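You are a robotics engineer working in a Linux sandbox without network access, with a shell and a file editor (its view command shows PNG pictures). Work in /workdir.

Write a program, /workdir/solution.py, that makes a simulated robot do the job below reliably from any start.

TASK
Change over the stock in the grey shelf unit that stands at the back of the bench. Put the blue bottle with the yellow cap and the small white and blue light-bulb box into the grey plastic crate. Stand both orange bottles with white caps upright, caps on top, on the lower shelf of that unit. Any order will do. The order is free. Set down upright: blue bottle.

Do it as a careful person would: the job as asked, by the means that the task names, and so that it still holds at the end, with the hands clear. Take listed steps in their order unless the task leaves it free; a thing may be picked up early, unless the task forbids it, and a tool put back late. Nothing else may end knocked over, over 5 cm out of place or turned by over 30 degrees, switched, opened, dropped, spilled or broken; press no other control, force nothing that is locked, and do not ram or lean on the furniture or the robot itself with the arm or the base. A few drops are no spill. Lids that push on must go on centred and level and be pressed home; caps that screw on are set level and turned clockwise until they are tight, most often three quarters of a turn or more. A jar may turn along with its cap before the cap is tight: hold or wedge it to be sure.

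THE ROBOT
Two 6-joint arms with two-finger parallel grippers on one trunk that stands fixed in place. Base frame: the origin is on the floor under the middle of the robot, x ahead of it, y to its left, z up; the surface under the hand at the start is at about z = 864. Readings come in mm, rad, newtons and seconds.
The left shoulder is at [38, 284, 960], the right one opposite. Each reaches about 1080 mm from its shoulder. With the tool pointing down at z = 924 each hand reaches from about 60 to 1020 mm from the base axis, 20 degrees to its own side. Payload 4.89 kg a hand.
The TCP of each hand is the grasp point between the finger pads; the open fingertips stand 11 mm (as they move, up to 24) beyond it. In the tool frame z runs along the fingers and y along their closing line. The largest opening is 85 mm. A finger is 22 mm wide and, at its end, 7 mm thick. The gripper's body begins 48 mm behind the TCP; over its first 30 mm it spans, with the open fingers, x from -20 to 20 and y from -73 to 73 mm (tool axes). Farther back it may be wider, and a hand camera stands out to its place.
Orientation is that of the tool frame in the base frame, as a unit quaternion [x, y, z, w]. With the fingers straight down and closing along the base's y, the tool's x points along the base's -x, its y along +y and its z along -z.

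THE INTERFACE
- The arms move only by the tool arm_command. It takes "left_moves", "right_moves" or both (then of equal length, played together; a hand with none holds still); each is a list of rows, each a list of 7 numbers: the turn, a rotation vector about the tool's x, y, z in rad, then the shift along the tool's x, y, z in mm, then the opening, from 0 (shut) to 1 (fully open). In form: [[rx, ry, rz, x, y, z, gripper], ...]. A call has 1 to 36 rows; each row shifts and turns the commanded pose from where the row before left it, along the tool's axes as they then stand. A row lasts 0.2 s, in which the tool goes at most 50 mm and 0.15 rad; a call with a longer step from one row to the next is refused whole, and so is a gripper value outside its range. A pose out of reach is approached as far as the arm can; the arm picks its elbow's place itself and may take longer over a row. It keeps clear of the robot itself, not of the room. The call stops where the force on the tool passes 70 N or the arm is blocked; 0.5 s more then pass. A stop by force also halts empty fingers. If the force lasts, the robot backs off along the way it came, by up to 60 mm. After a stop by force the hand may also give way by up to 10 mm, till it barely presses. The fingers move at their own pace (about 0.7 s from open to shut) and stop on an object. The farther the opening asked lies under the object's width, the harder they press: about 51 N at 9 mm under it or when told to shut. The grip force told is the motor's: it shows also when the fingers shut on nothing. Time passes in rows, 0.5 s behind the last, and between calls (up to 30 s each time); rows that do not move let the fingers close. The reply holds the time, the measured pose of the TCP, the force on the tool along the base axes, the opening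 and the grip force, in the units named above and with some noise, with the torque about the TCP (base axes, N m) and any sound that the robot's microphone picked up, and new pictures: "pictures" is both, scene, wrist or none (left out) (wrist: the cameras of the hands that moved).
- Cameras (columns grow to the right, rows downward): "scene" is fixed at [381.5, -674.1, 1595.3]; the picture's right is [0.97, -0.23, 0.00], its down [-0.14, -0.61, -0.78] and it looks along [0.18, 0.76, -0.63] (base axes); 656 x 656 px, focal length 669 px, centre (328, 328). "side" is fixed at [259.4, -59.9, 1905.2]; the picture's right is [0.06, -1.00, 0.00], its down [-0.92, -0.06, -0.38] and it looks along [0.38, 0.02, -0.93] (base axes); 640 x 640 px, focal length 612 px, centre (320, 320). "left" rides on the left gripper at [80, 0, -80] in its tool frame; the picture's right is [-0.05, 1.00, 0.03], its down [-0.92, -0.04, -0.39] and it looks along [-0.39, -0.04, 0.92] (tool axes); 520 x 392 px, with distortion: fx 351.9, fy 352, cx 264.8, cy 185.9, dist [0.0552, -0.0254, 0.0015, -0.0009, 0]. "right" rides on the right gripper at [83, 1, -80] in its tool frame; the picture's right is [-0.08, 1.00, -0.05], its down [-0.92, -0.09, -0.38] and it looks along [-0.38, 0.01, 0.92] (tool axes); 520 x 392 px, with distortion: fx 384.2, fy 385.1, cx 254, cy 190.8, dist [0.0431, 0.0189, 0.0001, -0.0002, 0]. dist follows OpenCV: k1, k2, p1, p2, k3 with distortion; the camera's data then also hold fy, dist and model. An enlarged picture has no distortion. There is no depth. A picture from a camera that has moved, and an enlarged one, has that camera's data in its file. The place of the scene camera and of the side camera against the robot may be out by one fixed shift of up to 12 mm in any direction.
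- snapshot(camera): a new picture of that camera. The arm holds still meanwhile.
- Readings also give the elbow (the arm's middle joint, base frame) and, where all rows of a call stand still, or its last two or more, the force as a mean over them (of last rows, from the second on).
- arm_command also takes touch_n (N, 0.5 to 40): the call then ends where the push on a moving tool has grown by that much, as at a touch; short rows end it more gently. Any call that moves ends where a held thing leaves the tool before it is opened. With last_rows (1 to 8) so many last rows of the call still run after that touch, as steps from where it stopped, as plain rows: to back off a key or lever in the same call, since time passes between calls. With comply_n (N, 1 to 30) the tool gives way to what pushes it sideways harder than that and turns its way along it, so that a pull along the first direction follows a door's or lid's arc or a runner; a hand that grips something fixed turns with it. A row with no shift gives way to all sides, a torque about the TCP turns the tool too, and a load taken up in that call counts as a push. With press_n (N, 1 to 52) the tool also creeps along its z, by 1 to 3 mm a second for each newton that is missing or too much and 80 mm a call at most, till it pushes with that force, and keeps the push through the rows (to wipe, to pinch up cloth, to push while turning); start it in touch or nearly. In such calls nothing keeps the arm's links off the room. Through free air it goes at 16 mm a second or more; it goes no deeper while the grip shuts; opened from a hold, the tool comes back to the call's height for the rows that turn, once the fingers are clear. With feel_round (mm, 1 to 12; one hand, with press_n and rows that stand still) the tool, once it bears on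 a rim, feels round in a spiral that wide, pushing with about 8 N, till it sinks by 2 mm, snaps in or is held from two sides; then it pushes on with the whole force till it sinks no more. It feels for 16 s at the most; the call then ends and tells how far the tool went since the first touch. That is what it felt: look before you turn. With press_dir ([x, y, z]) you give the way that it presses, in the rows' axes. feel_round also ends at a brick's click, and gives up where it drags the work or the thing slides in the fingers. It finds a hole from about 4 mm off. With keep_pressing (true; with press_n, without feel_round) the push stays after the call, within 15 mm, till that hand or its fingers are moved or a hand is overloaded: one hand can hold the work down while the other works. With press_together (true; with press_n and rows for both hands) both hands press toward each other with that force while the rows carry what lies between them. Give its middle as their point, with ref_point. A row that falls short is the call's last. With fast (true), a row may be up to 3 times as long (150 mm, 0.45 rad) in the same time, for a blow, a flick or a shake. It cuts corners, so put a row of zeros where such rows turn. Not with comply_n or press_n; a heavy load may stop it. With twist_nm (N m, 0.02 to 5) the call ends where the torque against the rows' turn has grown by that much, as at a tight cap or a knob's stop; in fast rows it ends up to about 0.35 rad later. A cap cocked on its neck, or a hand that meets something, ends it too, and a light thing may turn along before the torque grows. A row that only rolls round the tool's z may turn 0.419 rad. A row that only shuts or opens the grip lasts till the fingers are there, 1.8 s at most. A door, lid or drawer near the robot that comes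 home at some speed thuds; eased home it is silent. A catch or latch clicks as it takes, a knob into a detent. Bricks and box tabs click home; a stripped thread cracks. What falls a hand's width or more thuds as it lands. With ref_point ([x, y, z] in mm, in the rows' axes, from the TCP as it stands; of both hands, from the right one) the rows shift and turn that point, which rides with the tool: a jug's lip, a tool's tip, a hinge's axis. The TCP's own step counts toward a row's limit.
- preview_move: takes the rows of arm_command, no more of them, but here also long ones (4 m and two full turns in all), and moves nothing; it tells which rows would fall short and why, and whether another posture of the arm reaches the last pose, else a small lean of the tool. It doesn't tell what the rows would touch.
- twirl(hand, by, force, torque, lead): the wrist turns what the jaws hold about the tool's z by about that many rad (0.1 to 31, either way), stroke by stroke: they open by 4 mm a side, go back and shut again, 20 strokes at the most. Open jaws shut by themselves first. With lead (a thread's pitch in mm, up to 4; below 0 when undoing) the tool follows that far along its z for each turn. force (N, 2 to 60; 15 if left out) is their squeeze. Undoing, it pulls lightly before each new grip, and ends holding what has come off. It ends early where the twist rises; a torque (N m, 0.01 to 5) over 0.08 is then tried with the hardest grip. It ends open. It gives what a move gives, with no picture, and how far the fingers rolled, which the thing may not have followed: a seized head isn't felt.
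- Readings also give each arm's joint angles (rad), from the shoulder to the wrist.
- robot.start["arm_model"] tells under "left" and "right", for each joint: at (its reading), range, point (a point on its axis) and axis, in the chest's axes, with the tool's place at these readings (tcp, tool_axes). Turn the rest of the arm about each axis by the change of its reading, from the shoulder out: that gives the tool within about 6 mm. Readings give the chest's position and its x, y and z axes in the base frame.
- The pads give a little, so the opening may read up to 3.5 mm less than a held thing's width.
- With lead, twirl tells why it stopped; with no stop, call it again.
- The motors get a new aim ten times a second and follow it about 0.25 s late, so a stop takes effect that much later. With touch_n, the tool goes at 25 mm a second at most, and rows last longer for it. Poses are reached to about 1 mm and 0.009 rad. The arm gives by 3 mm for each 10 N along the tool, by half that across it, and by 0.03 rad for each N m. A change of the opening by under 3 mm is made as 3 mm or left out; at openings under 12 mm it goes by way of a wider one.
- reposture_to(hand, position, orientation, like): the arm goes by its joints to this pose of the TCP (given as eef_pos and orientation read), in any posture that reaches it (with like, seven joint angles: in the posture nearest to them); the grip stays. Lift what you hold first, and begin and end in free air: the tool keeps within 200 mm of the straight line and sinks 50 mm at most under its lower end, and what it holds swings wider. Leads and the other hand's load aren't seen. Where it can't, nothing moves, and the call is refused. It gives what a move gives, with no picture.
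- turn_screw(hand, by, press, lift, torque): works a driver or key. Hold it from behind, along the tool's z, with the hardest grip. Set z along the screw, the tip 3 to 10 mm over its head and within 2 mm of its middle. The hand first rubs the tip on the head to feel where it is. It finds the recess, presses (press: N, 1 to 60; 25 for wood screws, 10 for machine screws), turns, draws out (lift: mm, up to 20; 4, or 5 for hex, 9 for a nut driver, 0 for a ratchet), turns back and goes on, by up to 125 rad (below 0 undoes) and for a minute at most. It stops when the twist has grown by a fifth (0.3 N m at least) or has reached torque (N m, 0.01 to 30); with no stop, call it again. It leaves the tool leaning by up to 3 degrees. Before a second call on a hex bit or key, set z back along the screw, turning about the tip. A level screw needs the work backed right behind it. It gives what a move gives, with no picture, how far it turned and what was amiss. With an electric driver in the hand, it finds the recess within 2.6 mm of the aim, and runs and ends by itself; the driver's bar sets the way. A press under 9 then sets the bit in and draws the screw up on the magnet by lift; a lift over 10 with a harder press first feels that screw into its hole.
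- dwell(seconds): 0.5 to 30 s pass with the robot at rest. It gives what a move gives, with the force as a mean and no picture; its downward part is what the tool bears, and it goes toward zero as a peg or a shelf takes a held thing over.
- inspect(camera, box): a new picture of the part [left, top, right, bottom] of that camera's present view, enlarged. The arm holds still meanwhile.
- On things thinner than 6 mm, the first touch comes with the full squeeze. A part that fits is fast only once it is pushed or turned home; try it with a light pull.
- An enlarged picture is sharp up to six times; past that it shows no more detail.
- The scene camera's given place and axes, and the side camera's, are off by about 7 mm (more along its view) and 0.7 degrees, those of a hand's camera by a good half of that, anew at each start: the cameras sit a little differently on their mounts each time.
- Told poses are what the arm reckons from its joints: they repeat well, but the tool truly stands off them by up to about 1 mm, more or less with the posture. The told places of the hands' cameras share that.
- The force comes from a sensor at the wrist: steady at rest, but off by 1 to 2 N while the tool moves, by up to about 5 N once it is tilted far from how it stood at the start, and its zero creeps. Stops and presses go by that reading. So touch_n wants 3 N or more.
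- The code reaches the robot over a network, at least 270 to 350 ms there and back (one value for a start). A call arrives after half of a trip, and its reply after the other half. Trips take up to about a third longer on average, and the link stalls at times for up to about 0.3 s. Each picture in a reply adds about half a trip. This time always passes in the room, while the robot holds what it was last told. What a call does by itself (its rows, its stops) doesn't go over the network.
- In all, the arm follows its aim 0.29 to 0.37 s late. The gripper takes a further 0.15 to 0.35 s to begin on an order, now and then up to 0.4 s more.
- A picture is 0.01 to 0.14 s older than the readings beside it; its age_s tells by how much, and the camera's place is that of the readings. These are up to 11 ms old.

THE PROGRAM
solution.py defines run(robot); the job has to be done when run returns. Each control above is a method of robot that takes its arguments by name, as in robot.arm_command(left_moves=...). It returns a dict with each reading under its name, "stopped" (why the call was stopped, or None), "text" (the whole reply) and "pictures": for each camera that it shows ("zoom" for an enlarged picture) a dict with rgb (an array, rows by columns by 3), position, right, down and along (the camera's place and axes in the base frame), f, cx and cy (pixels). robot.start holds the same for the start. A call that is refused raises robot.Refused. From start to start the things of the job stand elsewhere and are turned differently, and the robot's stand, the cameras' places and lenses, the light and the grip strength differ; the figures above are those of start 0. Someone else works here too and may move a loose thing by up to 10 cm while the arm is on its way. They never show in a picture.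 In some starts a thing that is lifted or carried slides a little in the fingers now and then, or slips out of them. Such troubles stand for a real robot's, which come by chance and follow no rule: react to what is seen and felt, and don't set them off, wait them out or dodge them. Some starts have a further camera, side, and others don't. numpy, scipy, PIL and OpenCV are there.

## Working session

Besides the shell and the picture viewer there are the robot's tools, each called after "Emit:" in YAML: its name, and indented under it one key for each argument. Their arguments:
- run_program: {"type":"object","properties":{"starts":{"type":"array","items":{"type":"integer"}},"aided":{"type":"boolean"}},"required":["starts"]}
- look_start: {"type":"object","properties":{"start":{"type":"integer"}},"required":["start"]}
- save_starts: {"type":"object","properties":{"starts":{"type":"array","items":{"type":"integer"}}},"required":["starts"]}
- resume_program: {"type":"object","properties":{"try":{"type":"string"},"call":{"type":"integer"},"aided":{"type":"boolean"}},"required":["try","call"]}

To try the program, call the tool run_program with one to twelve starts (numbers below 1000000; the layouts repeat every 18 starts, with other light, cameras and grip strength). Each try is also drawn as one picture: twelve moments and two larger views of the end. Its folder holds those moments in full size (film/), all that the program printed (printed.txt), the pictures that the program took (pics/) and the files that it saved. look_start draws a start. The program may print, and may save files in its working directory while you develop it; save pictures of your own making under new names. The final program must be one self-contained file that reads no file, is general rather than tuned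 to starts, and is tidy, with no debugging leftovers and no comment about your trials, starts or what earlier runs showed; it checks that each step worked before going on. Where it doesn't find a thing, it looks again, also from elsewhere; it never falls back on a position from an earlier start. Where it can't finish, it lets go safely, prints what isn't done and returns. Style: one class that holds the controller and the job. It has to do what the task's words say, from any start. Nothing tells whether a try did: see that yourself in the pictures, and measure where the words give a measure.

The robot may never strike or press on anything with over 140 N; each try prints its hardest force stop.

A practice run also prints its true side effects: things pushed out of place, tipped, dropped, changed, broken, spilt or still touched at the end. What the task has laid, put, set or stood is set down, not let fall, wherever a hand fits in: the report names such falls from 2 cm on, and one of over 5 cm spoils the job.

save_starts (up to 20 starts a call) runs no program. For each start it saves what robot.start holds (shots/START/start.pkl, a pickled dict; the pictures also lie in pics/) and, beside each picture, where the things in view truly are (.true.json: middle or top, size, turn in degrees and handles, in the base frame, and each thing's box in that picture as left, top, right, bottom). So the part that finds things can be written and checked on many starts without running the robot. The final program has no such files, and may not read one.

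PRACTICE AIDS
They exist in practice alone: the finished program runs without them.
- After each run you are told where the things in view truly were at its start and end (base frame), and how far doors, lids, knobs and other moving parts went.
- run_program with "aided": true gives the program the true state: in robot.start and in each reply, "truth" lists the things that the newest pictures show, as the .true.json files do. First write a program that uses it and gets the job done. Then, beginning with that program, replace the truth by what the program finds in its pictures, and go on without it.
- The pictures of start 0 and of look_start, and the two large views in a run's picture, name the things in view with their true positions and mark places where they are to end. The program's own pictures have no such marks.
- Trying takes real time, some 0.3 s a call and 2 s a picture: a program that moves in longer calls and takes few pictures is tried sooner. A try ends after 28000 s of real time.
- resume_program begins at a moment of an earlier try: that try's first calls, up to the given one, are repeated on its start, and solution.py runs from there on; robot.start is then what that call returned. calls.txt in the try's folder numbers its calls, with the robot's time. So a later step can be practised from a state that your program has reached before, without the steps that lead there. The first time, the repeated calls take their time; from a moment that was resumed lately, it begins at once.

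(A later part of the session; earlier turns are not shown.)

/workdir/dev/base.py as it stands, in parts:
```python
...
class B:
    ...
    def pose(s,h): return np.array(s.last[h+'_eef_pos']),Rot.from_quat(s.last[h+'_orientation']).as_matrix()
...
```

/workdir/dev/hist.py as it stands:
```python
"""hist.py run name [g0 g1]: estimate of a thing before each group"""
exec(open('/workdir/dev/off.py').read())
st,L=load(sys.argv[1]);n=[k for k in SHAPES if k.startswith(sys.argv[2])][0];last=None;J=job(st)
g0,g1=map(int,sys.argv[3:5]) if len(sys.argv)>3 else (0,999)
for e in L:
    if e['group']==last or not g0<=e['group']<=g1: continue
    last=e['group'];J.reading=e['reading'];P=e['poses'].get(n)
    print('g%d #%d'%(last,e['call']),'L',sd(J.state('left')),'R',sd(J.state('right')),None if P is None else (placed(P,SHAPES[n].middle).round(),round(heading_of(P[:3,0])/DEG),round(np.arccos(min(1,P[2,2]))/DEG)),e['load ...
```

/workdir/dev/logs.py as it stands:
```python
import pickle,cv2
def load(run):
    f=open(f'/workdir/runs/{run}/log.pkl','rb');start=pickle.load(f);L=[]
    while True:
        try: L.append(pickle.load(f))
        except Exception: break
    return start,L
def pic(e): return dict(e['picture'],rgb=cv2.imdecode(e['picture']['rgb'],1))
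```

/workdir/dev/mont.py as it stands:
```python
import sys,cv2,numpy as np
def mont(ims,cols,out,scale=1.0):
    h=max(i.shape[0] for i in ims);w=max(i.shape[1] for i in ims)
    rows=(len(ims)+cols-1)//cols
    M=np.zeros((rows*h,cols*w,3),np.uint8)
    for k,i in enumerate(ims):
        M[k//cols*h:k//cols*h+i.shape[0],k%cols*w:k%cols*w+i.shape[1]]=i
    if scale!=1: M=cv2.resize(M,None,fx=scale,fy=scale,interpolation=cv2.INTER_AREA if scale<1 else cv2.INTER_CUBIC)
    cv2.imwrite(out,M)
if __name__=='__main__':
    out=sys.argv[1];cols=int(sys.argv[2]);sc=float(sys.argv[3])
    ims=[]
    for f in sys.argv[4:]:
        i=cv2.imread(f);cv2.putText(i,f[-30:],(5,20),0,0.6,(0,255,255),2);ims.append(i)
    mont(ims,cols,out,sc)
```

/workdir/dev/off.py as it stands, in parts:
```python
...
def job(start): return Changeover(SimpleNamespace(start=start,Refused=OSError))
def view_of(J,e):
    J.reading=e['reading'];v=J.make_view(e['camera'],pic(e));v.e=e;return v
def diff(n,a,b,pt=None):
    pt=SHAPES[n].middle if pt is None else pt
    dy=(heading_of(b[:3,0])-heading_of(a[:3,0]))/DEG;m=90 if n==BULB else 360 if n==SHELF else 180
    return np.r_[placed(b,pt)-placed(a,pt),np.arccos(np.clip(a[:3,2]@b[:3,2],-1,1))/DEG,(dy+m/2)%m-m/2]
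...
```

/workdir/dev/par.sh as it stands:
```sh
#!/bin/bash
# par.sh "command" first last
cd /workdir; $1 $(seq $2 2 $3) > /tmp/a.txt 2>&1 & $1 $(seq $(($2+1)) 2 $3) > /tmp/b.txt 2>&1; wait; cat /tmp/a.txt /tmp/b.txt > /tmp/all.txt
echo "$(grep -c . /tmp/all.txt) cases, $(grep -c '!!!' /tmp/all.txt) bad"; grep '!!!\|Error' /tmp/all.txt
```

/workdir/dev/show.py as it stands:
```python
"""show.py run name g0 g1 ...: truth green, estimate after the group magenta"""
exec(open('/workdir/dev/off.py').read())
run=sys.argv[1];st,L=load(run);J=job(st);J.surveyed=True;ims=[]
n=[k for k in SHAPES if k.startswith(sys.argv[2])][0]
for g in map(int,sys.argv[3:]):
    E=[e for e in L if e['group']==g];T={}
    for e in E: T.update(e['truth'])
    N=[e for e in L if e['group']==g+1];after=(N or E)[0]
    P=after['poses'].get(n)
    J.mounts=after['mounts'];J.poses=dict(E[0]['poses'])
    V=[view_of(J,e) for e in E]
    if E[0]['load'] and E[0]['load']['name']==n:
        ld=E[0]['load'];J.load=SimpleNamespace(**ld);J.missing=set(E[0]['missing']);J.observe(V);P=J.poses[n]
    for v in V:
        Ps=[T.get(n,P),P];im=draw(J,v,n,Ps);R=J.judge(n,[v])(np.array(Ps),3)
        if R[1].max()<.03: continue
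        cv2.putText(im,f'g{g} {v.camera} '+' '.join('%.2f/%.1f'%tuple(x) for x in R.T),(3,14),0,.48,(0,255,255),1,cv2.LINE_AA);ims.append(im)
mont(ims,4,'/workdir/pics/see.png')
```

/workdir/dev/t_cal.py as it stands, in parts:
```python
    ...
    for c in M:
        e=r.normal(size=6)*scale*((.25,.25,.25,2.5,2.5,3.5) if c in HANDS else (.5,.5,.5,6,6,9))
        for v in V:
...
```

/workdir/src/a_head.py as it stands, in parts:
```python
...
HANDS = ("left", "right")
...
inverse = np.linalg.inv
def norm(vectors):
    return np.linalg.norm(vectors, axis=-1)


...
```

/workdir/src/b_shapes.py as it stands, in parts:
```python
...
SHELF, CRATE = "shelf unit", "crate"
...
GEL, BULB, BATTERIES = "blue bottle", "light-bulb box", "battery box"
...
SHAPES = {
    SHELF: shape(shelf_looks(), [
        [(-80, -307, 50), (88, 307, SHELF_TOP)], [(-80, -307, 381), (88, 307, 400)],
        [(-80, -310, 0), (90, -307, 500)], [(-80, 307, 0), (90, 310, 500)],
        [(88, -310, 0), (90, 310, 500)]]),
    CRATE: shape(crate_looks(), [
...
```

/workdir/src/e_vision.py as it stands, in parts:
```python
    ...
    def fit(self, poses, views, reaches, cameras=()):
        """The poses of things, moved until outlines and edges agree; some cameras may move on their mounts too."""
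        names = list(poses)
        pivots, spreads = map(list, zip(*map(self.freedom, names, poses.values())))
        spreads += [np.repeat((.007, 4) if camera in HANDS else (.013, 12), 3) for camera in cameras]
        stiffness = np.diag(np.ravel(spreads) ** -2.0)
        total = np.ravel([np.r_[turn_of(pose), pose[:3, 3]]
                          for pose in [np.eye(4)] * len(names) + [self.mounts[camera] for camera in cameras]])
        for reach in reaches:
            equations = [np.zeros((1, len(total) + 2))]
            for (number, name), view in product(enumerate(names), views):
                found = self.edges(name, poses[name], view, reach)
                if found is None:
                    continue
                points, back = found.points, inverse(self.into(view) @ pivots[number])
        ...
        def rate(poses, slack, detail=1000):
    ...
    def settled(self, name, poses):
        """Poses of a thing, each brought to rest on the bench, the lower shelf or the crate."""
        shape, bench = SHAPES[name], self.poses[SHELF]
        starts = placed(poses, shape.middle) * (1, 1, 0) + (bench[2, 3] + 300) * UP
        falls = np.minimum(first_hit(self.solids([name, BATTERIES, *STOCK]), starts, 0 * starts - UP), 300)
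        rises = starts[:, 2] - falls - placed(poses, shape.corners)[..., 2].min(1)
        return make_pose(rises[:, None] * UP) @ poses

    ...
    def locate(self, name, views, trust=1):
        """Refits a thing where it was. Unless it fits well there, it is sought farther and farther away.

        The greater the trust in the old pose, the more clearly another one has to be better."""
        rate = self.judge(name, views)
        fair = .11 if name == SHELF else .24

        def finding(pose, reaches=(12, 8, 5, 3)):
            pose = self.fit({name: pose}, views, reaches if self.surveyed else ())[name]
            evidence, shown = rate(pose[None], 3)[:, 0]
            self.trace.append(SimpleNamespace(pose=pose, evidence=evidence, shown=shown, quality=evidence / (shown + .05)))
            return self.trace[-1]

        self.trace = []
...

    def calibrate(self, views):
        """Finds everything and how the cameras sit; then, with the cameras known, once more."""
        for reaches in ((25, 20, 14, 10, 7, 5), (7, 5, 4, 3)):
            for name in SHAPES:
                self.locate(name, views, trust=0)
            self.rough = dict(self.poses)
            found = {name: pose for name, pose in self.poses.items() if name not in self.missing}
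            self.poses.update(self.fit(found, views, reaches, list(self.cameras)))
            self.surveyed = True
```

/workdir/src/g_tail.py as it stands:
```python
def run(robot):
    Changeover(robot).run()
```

```bash
cd /workdir; python3 - <<'EOF'
p='src/e_vision.py'; s=open(p).read()
s=s.replace("fair = .11 if name == SHELF else .24","fair = .24 if self.surveyed and name != SHELF else .11")
s=s.replace("evidence, shown = rate(pose[None], 3)[:, 0]","evidence, shown = rate(pose[None], 3 if self.surveyed else 8)[:, 0]")
s=s.replace('''        spreads += [np.repeat((.007, 4) if camera in HANDS else (.013, 12), 3) for camera in cameras]
        stiffness = np.diag(np.ravel(spreads) ** -2.0)
''','''        spreads = np.array(spreads + [np.repeat((.007, 5) if camera in HANDS else (.013, 12), 3) for camera in cameras])
        shared = np.zeros_like(spreads)
        if cameras:  # all things stand on one bench, so they rise and sink together
            spreads[:len(names), 5], shared[:len(names), 5] = .3, 10
        stiffness = inverse(np.diag(spreads.ravel() ** 2) + np.outer(shared, shared))
''')
a=s.index("    def calibrate(self, views):")
s=s[:a]+'''    def calibrate(self, views):
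        """Finds everything and how the cameras sit, in turns, as the one sharpens the other."""
        for last in (False, False, True):
            self.surveyed = last
            for name in SHAPES:
                self.locate(name, views, trust=0)
            found = {name: self.settled(name, self.poses[name][None])[0] for name in SHAPES if name not in self.missing}
            reaches = (7, 5, 4, 3) if last else (25, 20, 14, 10, 7, 5)
            self.poses.update(self.fit(found, views, reaches, list(self.cameras)))

'''
open(p,'w').write(s)
EOF
sed -i 's/2.5,2.5,3.5/2.6,2.6,5/; s/(.5,.5,.5,6,6,9)/(.42,.42,.42,7,7,8)/' dev/t_cal.py; dev/par.sh "python3 dev/t_cal.py 1.5" 0 17; cat /tmp/all.txt
```

```text
18 cases, 1 bad
!!! 6 109 first 25 |2 11 21 1 2 2 2 |2 11 21 2 2 2 2 |2 11 21 2 2 2 2  q 22 66 46 42 57 50 74 53s
 0 100 first 10 |1 2 1 2 1 1 1 |1 1 1 1 1 1 1 |1 1 1 1 1 1 1  q 25 69 47 47 63 47 73 52s
 2 102- first 19 |3 2 2 4 4 4 0 |3 1 2 3 4 3 0 |3 1 2 3 4 3 0  q 25 63 44 41 51 52 75 45s
 4 104 first 13 |1 1 1 3 1 1 1 |1 1 1 1 1 0 1 |1 1 1 1 1 0 1  q 26 65 46 39 60 42 78 50s
!!! 6 109 first 25 |2 11 21 1 2 2 2 |2 11 21 2 2 2 2 |2 11 21 2 2 2 2  q 22 66 46 42 57 50 74 53s
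 8 111- first 46 |12 1 1 10 2 2 0 |2 1 1 3 2 1 0 |2 1 1 1 2 1 0  q 13 53 24 30 26 27 42 59s
 10 114 first 11 |2 1 0 1 1 1 0 |1 1 0 0 1 1 0 |1 1 0 1 1 1 0  q 25 67 50 46 54 48 73 54s
 12 198- first 37 |3 1 6 1 1 1 1 |2 1 1 1 2 1 1 |2 1 1 1 2 1 1  q 24 69 45 49 52 43 74 44s
 14 205 first 22 |23 1 1 - 1 1 1 |10 1 1 2 2 0 2 |2 1 1 2 2 1 1  q 16 60 25 30 47 37 53 61s
 16 213 first 3 |1 2 2 3 2 2 3 |2 2 1 3 2 2 3 |2 2 1 3 2 2 3  q 24 67 46 42 57 48 76 52s
 1 101 first 9 |1 1 1 1 1 1 0 |1 1 1 1 1 1 0 |1 1 1 1 2 1 0  q 22 65 48 43 57 52 80 53s
 3 103- first 17 |1 1 1 2 0 1 0 |2 1 1 1 1 1 0 |2 1 1 1 1 1 0  q 19 67 45 46 58 50 74 45s
 5 106 first 13 |2 2 3 2 1 2 0 |2 2 3 1 1 2 0 |2 2 3 1 1 2 0  q 20 61 38 38 45 43 75 53s
 7 110 first 14 |1 1 8 1 1 0 1 |1 1 2 1 1 0 1 |1 1 2 1 1 0 1  q 25 66 47 45 51 43 77 54s
 9 113 first 8 |3 1 2 1 1 1 1 |2 1 1 1 1 1 1 |2 1 1 1 1 1 1  q 28 73 43 47 64 49 69 43s
 11 116- first 24 |3 2 1 8 1 3 3 |3 1 0 1 0 3 2 |3 1 0 1 1 3 2  q 25 69 46 45 59 51 82 40s
 13 202 first 35 |1 8 2 2 1 1 2 |1 2 1 1 1 0 2 |1 2 0 1 1 0 2  q 26 72 49 48 62 49 79 49s
 15 207 first 24 |9 1 2 2 1 1 1 |2 1 1 1 1 1 1 |1 1 1 1 1 1 1  q 20 66 49 45 48 44 75 51s
 17 233 first 47 |2 1 1 18 1 1 2 |2 1 2 2 1 1 2 |2 1 2 1 1 1 2  q 21 70 46 44 62 49 77 53s
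```

```bash
cd /workdir; python3 - <<'EOF'
exec(open('/workdir/dev/off.py').read())
for f in sorted(glob.glob('dev/surveys/*.pkl')):
    st,E,T,M=pickle.load(open(f,'rb'));R={}
    for e in E: R.update(e['truth'])
    d={n[:5]:min(norm(R[n][:3,3]-T[m][:3,3]) for m in T if SHAPES[m] is SHAPES[n]).round() for n in R if n in T}
    if max(d.values(),default=0)>2: print(f,d)
EOF
python3 dev/hist.py 017_start405 light 29 34; python3 dev/show.py 017_start405 light 31 32; (dev/par.sh "python3 dev/t_cal.py 1.5" 18 69 > /tmp/res.txt 2>&1 &)
```

```text
dev/surveys/009_start109.pkl {'secon': np.float64(14.0), 'shelf': np.float64(0.0), 'light': np.float64(0.0), 'blue ': np.float64(0.0), 'first': np.float64(0.0), 'batte': np.float64(0.0), 'crate': np.float64(12.0)}
g29 #131 L [1020  -15 1021  -11   30] R [ 435 -556 1229   67   55] (array([1024.,  -16.,  990.]), -11, 0) None w85 85 
g30 #138 L [1016  -16 1032  -11   30] R [ 436 -556 1229   67   55] (array([1020.,  -17., 1002.]), -11, 0) light w56 85 
g31 #145 L [ 926   14 1055  -24   30] R [ 435 -556 1229   67   55] (array([ 930.,   13., 1025.]), -24, 0) light w56 85 
g32 #150 L [ 656  104 1093  -69   30] R [ 435 -556 1229   67   55] (array([ 658.,  100., 1063.]), -69, 0) light w55 85 
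g33 #161 L [ 438  556 1232  -57   55] R [ 436 -556 1229   67   55] (array([610.,  88., 933.]), -90, 0) None w41 85 MISS
g34 #166 L [ 475  312 1079  -61   45] R [ 435 -556 1229   67   55] (array([610.,  88., 933.]), -90, 0) None w41 85 MISS
```

View /workdir/pics/see.png

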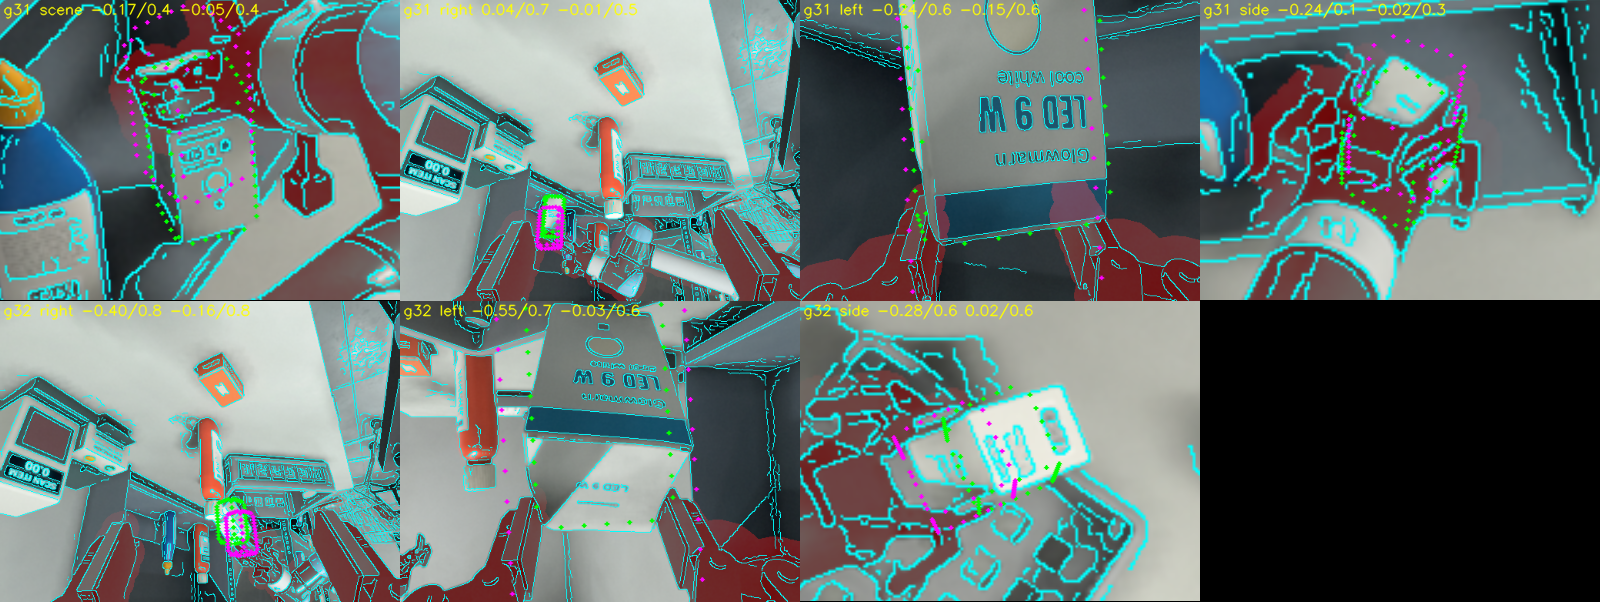

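```bash
cd /workdir; cat > /tmp/hb.py <<'EOF'
exec(open('/workdir/dev/off.py').read())
runs=sys.argv[1:] or sorted(p.split('/')[-2] for p in glob.glob('/workdir/runs/01[07]*/log.pkl'))
for run in runs:
    st,L=load(run);J=job(st);J.surveyed=True
    for g in sorted({e['group'] for e in L if e['load'] and e['load']['name']==BULB}):
        E=[e for e in L if e['group']==g];T={}
        for e in E: T.update(e['truth'])
        J.mounts=E[0]['mounts'];J.poses=dict(E[0]['poses']);J.missing=set();J.load=SimpleNamespace(**E[0]['load']);V=[view_of(J,e) for e in E]
        J.locate(BULB,V,0)
        print(run[-3:],g,' | '.join('%.2f/%.1f d%.0f t%.0f'%(f.quality,f.shown,norm(diff(BULB,T[BULB],f.pose)[:3]) if BULB in T else -1,diff(BULB,J.trace[0].pose,f.pose)[3]) for f in J.trace),flush=True)
EOF
python3 /tmp/hb.py
```

```text
198 26 0.33/1.2 d2 t0 | 0.46/1.2 d2 t1 | 0.50/1.2 d1 t1
198 27 0.29/2.3 d3 t0 | 0.32/2.4 d2 t1 | 0.34/2.4 d2 t1
198 28 0.27/2.0 d2 t0 | 0.30/2.0 d2 t0 | 0.30/2.0 d2 t1
202 25 0.40/1.6 d2 t0 | 0.44/1.6 d1 t2 | 0.43/1.6 d2 t2
202 26 0.35/1.9 d2 t0 | 0.36/1.9 d3 t3 | 0.36/1.9 d3 t3
202 27 0.28/1.6 d2 t0 | 0.28/1.6 d2 t0 | 0.27/1.6 d3 t1
205 22 0.25/1.4 d3 t0 | 0.26/1.3 d1 t0 | 0.28/1.4 d2 t1
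205 23 0.37/2.3 d3 t0 | 0.40/2.3 d2 t1 | 0.40/2.3 d1 t1
205 24 0.32/2.0 d2 t0 | 0.31/2.0 d3 t0 | 0.34/2.0 d2 t2
207 23 0.20/1.4 d3 t0 | 0.25/1.4 d1 t1 | 0.28/1.4 d1 t4
207 24 0.28/2.0 d1 t0 | 0.28/2.1 d2 t0 | 0.30/2.0 d2 t1
207 25 0.17/1.7 d1 t0 | 0.17/1.7 d1 t0 | 0.17/1.7 d1 t0
213 23 0.33/1.7 d1 t0 | 0.36/1.7 d2 t1 | 0.37/1.7 d2 t0
213 24 0.29/2.3 d4 t0 | 0.34/2.2 d1 t4 | 0.34/2.2 d2 t4
213 25 0.29/1.8 d2 t0 | 0.30/1.8 d2 t1 | 0.29/1.8 d2 t1
402 27 0.49/1.9 d1 t0 | 0.48/1.9 d1 t2 | 0.48/1.9 d1 t2
402 28 0.31/1.3 d1 t0 | 0.32/1.3 d1 t2 | 0.34/1.3 d0 t3
403 27 0.30/1.3 d4 t0 | 0.38/1.3 d1 t0 | 0.43/1.4 d1 t2
403 28 0.45/1.5 d0 t0 | 0.45/1.5 d1 t1 | 0.40/1.5 d1 t2
403 29 0.40/1.1 d2 t0 | 0.39/1.1 d1 t1 | 0.39/1.1 d1 t1
405 30 0.46/1.2 d2 t0 | 0.46/1.2 d1 t0 | 0.47/1.2 d1 t0
405 31 -0.12/1.8 d37 t0 | -0.03/1.9 d37 t7 | 0.10/1.9 d5 t4
405 32 -0.08/2.1 d47 t0 | -0.08/2.1 d46 t4 | 0.24/2.4 d2 t41
406 27 0.31/2.7 d2 t0 | 0.39/2.8 d1 t0 | 0.40/2.8 d1 t0
406 32 0.32/2.0 d4 t0 | 0.37/2.0 d2 t5 | 0.41/2.0 d1 t7
406 33 0.37/1.8 d2 t0 | 0.43/1.8 d2 t3 | 0.43/1.8 d2 t2
```

```bash
cd /workdir; cat /tmp/res.txt | tail -80; pgrep -af t_cal; wc -l src/*.py; cat dev/build.sh
```

```text
5493 /bin/bash dev/par.sh python3 dev/t_cal.py 1.5 18 69
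  161 src/a_head.py
  164 src/b_shapes.py
  106 src/c_robot.py
  242 src/d_class.py
  307 src/e_vision.py
  333 src/f_job.py
    2 src/g_tail.py
 1315 total
#!/bin/bash
# usage: build.sh final|dev|aided
cd /workdir
cat src/[a-f]_*.py > solution.py
case $1 in
 final) cat src/g_tail.py >> solution.py;;
 dev) sed 's/@AIDED@/False/' dev/wrap.py >> solution.py;;
 drops) sed 's/@AIDED@/False/; s/DROPS = False/DROPS = True/' dev/wrap.py >> solution.py;;
 aided) sed 's/@AIDED@/True/' dev/wrap.py >> solution.py;;
esac
python3 -c "import ast;ast.parse(open('/workdir/solution.py').read())" && wc -l solution.py
```

```bash
cd /workdir; cat src/f_job.py src/g_tail.py
```

```text
    # ---- Choosing grasps and places ----

    def upright(self, name):
        return self.poses[name][2, 2] > np.cos(10 * DEG)

    def done(self, name):
        if name in self.missing or CRATE not in self.poses:
            return False
        if name in CLEANERS:
            x, y, z = placed(inverse(self.poses[SHELF]), self.poses[name][:3, 3])
            return self.upright(name) and abs(x) < 55 and abs(y) < 285 and abs(z - SHELF_TOP) < 15
        x, y, z = placed(inverse(self.poses[CRATE]), self.middle(name))
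        return (name == BULB or self.upright(name)) and abs(x) < 140 and abs(y) < 110 and z < 130

    def to_do(self):
        """What is not yet in place, in the order of work: the crate is cleared first and the shelf filled last."""
        lying = [name for name in CLEANERS if name in self.poses and not self.upright(name)]
        return [name for name in dict.fromkeys([*lying, BULB, GEL, *CLEANERS]) if not self.done(name)]

    def ways_to_hold(self, hand, name, hold):
        """The states in which the jaws close squarely on a hold."""
        pose = self.poses[name]
        if hold.axis is None and self.upright(name):
            headings = np.arange(24) * 15 * DEG
        elif hold.axis is None:
            headings = heading_of(pose[:3, 2]) + np.array([0, np.pi])
        elif abs(pose[2, hold.axis]) < .3:
            headings = heading_of(pose[:3, hold.axis]) + np.array([.5, -.5]) * np.pi
        else:
            headings = []
        pitches = np.array([0, 8, 16, 30, 38, 45, 60, 75, 90, 98, 106]) * DEG
        return unwound(hand, backed(grid(*placed(pose, hold.point)[:, None], headings, pitches), PAD_MIDDLE))

    def grasps(self, hand, name):
        """The grasps that a hand has room for: the best three for each hold and pitch.

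        In a tight place the hand may come a little to one side or turned; its jaws then set the thing straight."""
        others, itself = self.obstacles(hand, [name]), solids_of(self.poses[name], SHAPES[name].blocks)
        for hold in SHAPES[name].holds:
            skews = [(0, 0, 0), (8, 0, -1), (-8, 0, -1)]
            if hold.axis is not None and self.upright(name):
                skews += [(0, 14 * DEG, -3), (0, -14 * DEG, -3)]
            squares = np.repeat(self.ways_to_hold(hand, name, hold), len(skews), 0)
            aside, turn, merits = np.resize(skews, (len(squares), 3)).T
            states = squares + np.c_[aside[:, None] * level(squares[:, 3] + np.pi / 2), turn, 0 * turn]
            opening = min(hold.width + 30, FULL_OPENING)
            fits = self.room(hand, opening, itself)(states).min(1) > 1.5
            squares, states, merits = squares[fits], states[fits], merits[fits]
            room = self.room(hand, opening, others)
            gaps = np.array([room(near).min(1) for near in (states, states + (HOVER + 5) * RISE, backed(states, 40))])
            free = gaps[:2].min(0) > 2
            merits = merits + hold.merit + np.average(comfort(gaps), 0, (3, 2, 1)) + gaps.sum(0) / 500
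            for pitch in np.unique(states[free, 4]):
                alike = np.flatnonzero(free & (states[:, 4] == pitch))
                for best in alike[np.argsort(-merits[alike])[:3]]:
                    yield SimpleNamespace(
                        name=name, hand=hand, hold=hold, opening=opening, merit=merits[best], state=states[best],
                        square=squares[best], grip=inverse(tool_pose(squares[best])) @ self.poses[name])

    def places_for(self, name, final):
        """Points where a thing could stand and their merits: where it belongs, or on the bench meanwhile."""
        if not final:
            points = grid(np.arange(-540, -180, 45), np.arange(-600, 250, 45), [0])
            return placed(self.poses[SHELF], points), -25 - norm(points - (-400, -100, 0)) / 100
        if name in CLEANERS:
            points = grid((-25, -5), np.arange(-240, 241, 20), [SHELF_TOP])
            return placed(self.poses[SHELF], points), points[:, 0] / 40
        points = grid(np.arange(-100, 101, 25), np.arange(-70, 71, 35), [CRATE_FLOOR])
        return placed(self.poses[CRATE], points), (abs(points[:, 0]) - 100) / 50

    def choose_spot(self, grasp, final, near):
        """The best state in which to set down what a grasp holds, with its merit, or None."""
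        hand, name = grasp.hand, grasp.name
        ups = np.vstack([grasp.grip[:3, :3].T, -grasp.grip[:3, :3].T]) if name == BULB else grasp.grip[None, :3, 2]
        up = ups[np.argmax(ups @ tool_pose(near)[2, :3])]
        pitch = np.arctan2(-up[2], -up[0])
        points, merits = self.places_for(name, final)
        for other, pose in self.poses.items():
            if other != name and not (final and other in (SHELF, CRATE)):
                distance = distance_to(solids_of(pose, SHAPES[other].blocks), points + 30 * UP)
                merits -= np.maximum(160 - distance, 0) / (6 if other in self.to_do() else 25)
        turns = grid([0], [0], [0], np.arange(24) * 15 * DEG, [pitch])
        corners = placed(tool_pose(turns) @ grasp.grip, SHAPES[name].corners)
        turns[:, :3] = -np.c_[corners[..., :2].mean(1), corners[..., 2].min(1)]
        states = unwound(hand, (np.pad(points, ((0, 0), (0, 2)))[:, None] + turns).reshape(-1, 5))
        merits = np.repeat(merits, len(turns)) - apart(states, near) / 200 + (apart(states, near) < 12)
        reachable = arm_at(hand, states).spare > 10
        states, merits = states[reachable], merits[reachable]

        solids = self.obstacles(hand, [name])
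        centres, radii = placed(grasp.grip, SHAPES[name].balls[:, :3]), SHAPES[name].balls[:, 3]
        raised = centres + up * np.maximum(0, 30 - (centres @ up - radii + turns[0, 2]))[:, None]
        gaps = (distance_to(solids, placed(tool_pose(states), raised)) - radii).min(1)
        room = self.room(hand, grasp.opening, solids)
        for height in (0, HOVER + 5):
            open_still = gaps > 4
            gaps[open_still] = np.minimum(gaps[open_still], room(states[open_still] + height * RISE).min(1))
        if not np.any(gaps > 4):
            return None
        merits = np.where(gaps > 4, merits + comfort(gaps), -np.inf)
        return SimpleNamespace(state=states[merits.argmax()], merit=merits.max())

    def lift_path(self, grasp):
        """The way up from a grasp. A lying bottle is first raised about its foot, which bears half its weight."""
        path = grasp.state[None]
        axis = self.poses[grasp.name][:3, 2]
        solids = self.obstacles(grasp.hand, [grasp.name])
        if grasp.hold.axis is None and axis[2] < .3:
            closing = level(grasp.state[3] + np.pi / 2)
            angles = np.arange(0, 46, 1.5)[:, None] * DEG * np.sign(np.cross(axis, UP) @ closing)
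            heel = self.poses[grasp.name][:3, 3] - 20 * UP
            places = placed(make_pose(heel, angles * closing), grasp.state[:3] - heel)
            path = np.c_[places + abs(angles) * 8 * UP, grasp.state[3:] + angles * (0, 1)]
            gaps = self.room(grasp.hand, grasp.hold.width, solids)(path).min(1)
            free = gaps > np.minimum(np.arange(len(path)), 20)
            path = path[:max(1, np.argmin(np.r_[free, False]))]
        ends = path[-1] + grid((0, -4, 4), (0, -4, 4), [HOVER], [0], [0])
        gaps = self.room(grasp.hand, grasp.hold.width, solids, grasp)(ends).min(1)
        return np.vstack([path, between(path[-1], ends[np.minimum(gaps, HOVER - 2).argmax()], 3)])

    def plan(self, name):
        """The best grasp on a thing, judged with the set-down that follows it, or None."""
        grasps = sorted((grasp for hand in HANDS for grasp in self.grasps(hand, name)), key=lambda g: -g.merit)
        for final in (True, False):
            options = list(islice(((grasp, spot) for grasp in grasps
                                   if (spot := self.choose_spot(grasp, final, grasp.state))), 24))
            for grasp, spot in sorted(options, key=lambda pair: -pair[0].merit - pair[1].merit)[:4]:
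                room = self.room(grasp.hand, grasp.hold.width, self.obstacles(grasp.hand, [name]), grasp)
                if self.route(room, self.lift_path(grasp)[-1], spot.state + HOVER * RISE) is not None:
                    grasp.merit += spot.merit
                    return grasp
        return None

    def next_grasp(self):
        """The first thing to do that is easy; failing that the easiest, or else a neighbour that is in the way."""
        waiting = [name for name in self.to_do() if name not in self.missing]
        neighbours = [name for name in STOCK if self.done(name)
                      and any(norm(self.middle(name) - self.middle(other)) < 170 for other in waiting)]
        for names in (waiting, neighbours):
            plans = []
            for grasp in filter(None, map(self.plan, names)):
                if grasp.merit > -22:
                    return grasp
                plans.append(grasp)
            if plans:
                return max(plans, key=lambda grasp: grasp.merit)
        return None

    # ---- Picking and placing ----

    def check_grip(self):
        """Makes sure that the load is in the hand. Slack jaws are tightened before it is given up for lost."""
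        hand, name = self.load.hand, self.load.name
        for _ in range(4):
            width, force = self.reading[hand + "_grip_width"], self.reading[hand + "_grip_force"]
            if width > self.load.hold.width / 4 and force > 2:
                return
            self.set_jaws(hand, max(self.openings[hand] - 3.3, 0))
        self.unload()
        self.missing.add(name)
        raise RuntimeError(f"the {name} is not in the hand")

    def unload(self):
        """Notes that the load now rests on whatever is under it."""
        name, self.load = self.load.name, None
        self.poses[name] = self.settled(name, self.poses[name][None])[0]

    def pick(self, grasp):
        """Closes in on a thing, looking afresh at each step, then grips and lifts it."""
        hand, name = grasp.hand, grasp.name
        for distance in (130, 50, 0):
            station = backed(grasp.state, distance)
            room = self.room(hand, grasp.opening, self.obstacles(hand, [name]))(station[None]).min()
            if distance and room < distance / 8:
                continue
            if room < -2:
                raise RuntimeError(f"there is no room to take the {name}")
            if self.openings[hand] != grasp.opening:
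                self.set_jaws(hand, grasp.opening)
            self.move(hand, station, **({} if distance else {"touch_n": 10}))
            self.observe(self.look([hand, *self.fixed_cameras]))
            shifts = self.ways_to_hold(hand, name, grasp.hold) - grasp.square
            sizes = norm(shifts * (1, 1, 1, 70, 250))
            if name in self.missing or sizes.min(initial=np.inf) > 10:
                raise RuntimeError(f"the {name} is not where it was")
            shift = shifts[sizes.argmin()]
            grasp.state, grasp.square = grasp.state + shift, grasp.square + shift
        self.move(hand, grasp.state, touch_n=10)
        for opening in (grasp.hold.width + 6, grasp.hold.squeeze):
            self.set_jaws(hand, opening)
        grasp.grip = inverse(tool_pose(grasp.square)) @ self.poses[name]
        path = self.lift_path(grasp)
        self.load = grasp
        self.check_grip()
        stopped = self.follow(hand, path, 8)
        self.check_grip()
        if stopped:
            raise RuntimeError(stopped)

    def carry(self, final):
        """Brings the load to just over a free spot, seeing on the way how it sits in the hand."""
        hand = self.load.hand
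        target = self.state(hand)
        for _ in range(8):
            self.check_grip()
            self.observe(self.look(self.cameras))
            spot = self.choose_spot(self.load, final, target)
            if spot is None:
                raise RuntimeError(f"there is no place for the {self.load.name} as it is held")
            target = spot.state
            to_go = apart(self.state(hand), target + HOVER * RISE)
            if to_go < 12:
                return
            self.move(hand, target + HOVER * RISE, stop_short=170 if to_go > 260 else 0)
        raise RuntimeError(f"the {self.load.name} does not come to rest in the hand")

    def set_down(self, depth=HOVER + 20):
        """Lowers the load until its support takes the weight."""
        hand = self.load.hand
        lowest = self.state(hand) - depth * RISE
        hanging = self.weigh(hand)
        for _ in range(4):
            touched = self.follow(hand, np.linspace(self.state(hand), lowest, 10), 1.5, touch_n=3)
            self.check_grip()
            if not touched:
                break
            if any(hanging - self.weigh(hand, sink=1) > 2 for _ in range(3)):
                return
        raise RuntimeError(f"the {self.load.name} met no support")

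    def let_go(self):
        """Opens the jaws by degrees and draws the hand clear."""
        grasp = self.load
        self.unload()
        for opening in (self.reading[grasp.hand + "_grip_width"] + 6, grasp.opening):
            self.set_jaws(grasp.hand, opening)
        self.withdraw(grasp.hand)

    def withdraw(self, hand):
        """Draws an empty hand back along its fingers as far as is free, then on to where it has room."""
        room, state = self.present_room(hand), self.state(hand)
        line = between(state, backed(state, 120), 5)
        gaps = room(line).min(1)
        free = gaps > np.minimum(np.maximum.accumulate(gaps) - 2, 20)
        line = line[:np.argmin(np.r_[free, False])]
        stopped = self.follow(hand, np.vstack([line, self.way_out(room, line[-1], 30)]))
        if stopped:
            raise RuntimeError(stopped)

    # ---- The job ----

    def look_round(self, hand, sights):
        """Views from a hand of each (point, turn from the arm's line to it, pitch, distance)."""
        views = []
        for target, turn, pitch, distance in sights:
            heading = heading_of(target - arm_at(hand, self.state(hand)).corners[0]) + turn * DEG
            state = self.viewpoint(hand, target, heading, pitch * DEG, distance)
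            if state is not None and self.attempt(self.move, hand, state):
                views += self.look([hand])
        self.stand_aside(hand)
        return views

    def tour(self):
        """Views from both hands of the shelf and of the bench before it."""
        shelf, middle, side = placed(self.poses[SHELF], np.array([(0, 0, 170), (-380, 0, 60), (-450, -430, 80)]))
        sights = [(side, 0, 90, 550), (middle, -40, 90, 480), (middle, 40, 105, 480), (shelf, 0, 45, 500)]
        return [view for hand in HANDS for view in self.look_round(hand, sights)]

    def survey(self):
        """Finds the shelf unit and everything round it, and learns how the cameras really sit."""
        for hand in HANDS:
            self.stand_aside(hand)
        views = self.look(self.cameras)
        self.locate(SHELF, views, trust=0)
        for turn, hand in product((-30, 60), HANDS):
            if SHELF in self.missing and self.attempt(self.move, hand, self.state(hand) + (0, 0, 0, turn * DEG, 0)):
                views += self.look([hand])
                self.locate(SHELF, views, trust=0)
        if SHELF in self.missing:
            raise RuntimeError("the shelf unit is nowhere to be seen")
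        views += self.tour() + self.look(self.fixed_cameras)
        self.calibrate(views)
        if CRATE in self.missing:
            self.take_stock()
        if CRATE in self.missing:
            raise RuntimeError("the crate is nowhere to be seen")

    def take_stock(self):
        """Looks at everything, and looks for what is missing: first where it last was, then everywhere."""
        views = self.look(self.cameras)
        self.observe(views)
        for name in (*STOCK, CRATE):
            if name in self.missing and name in self.poses:
                place = self.middle(name)
                views += self.look_round(HANDS[int(place[1] < 0)], [(place, -30, 45, 450), (place, 30, 75, 450)])
                self.observe(views)
        if self.missing - {BATTERIES}:
            self.observe(self.tour() + self.look(self.fixed_cameras))

    def transfer(self, grasp):
        self.pick(grasp)
        for final in (True, True, False):
            if self.load and self.attempt(self.carry, final) and self.attempt(self.set_down):
                break
        else:
            if self.load:
                self.attempt(self.set_down, 400)
        if self.load:
            self.let_go()
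            self.observe(self.look([grasp.hand, *self.fixed_cameras]))

    def attempt(self, step, *arguments):
        """Runs a step and tells whether it worked."""
        try:
            step(*arguments)
        except (RuntimeError, self.robot.Refused) as trouble:
            print(f"{step.__name__}: {trouble}")
            return False
        return True

    def run(self):
        if self.attempt(self.survey):
            for _ in range(14):
                self.attempt(self.take_stock)
                grasp = self.next_grasp()
                if grasp is None:
                    break
                if not self.attempt(self.transfer, grasp):
                    self.attempt(self.withdraw, grasp.hand)
                self.attempt(self.stand_aside, grasp.hand)
        print("Not done: " + ", ".join(self.to_do()) if self.to_do() else "The stock is changed over.")


def run(robot):
    Changeover(robot).run()
```

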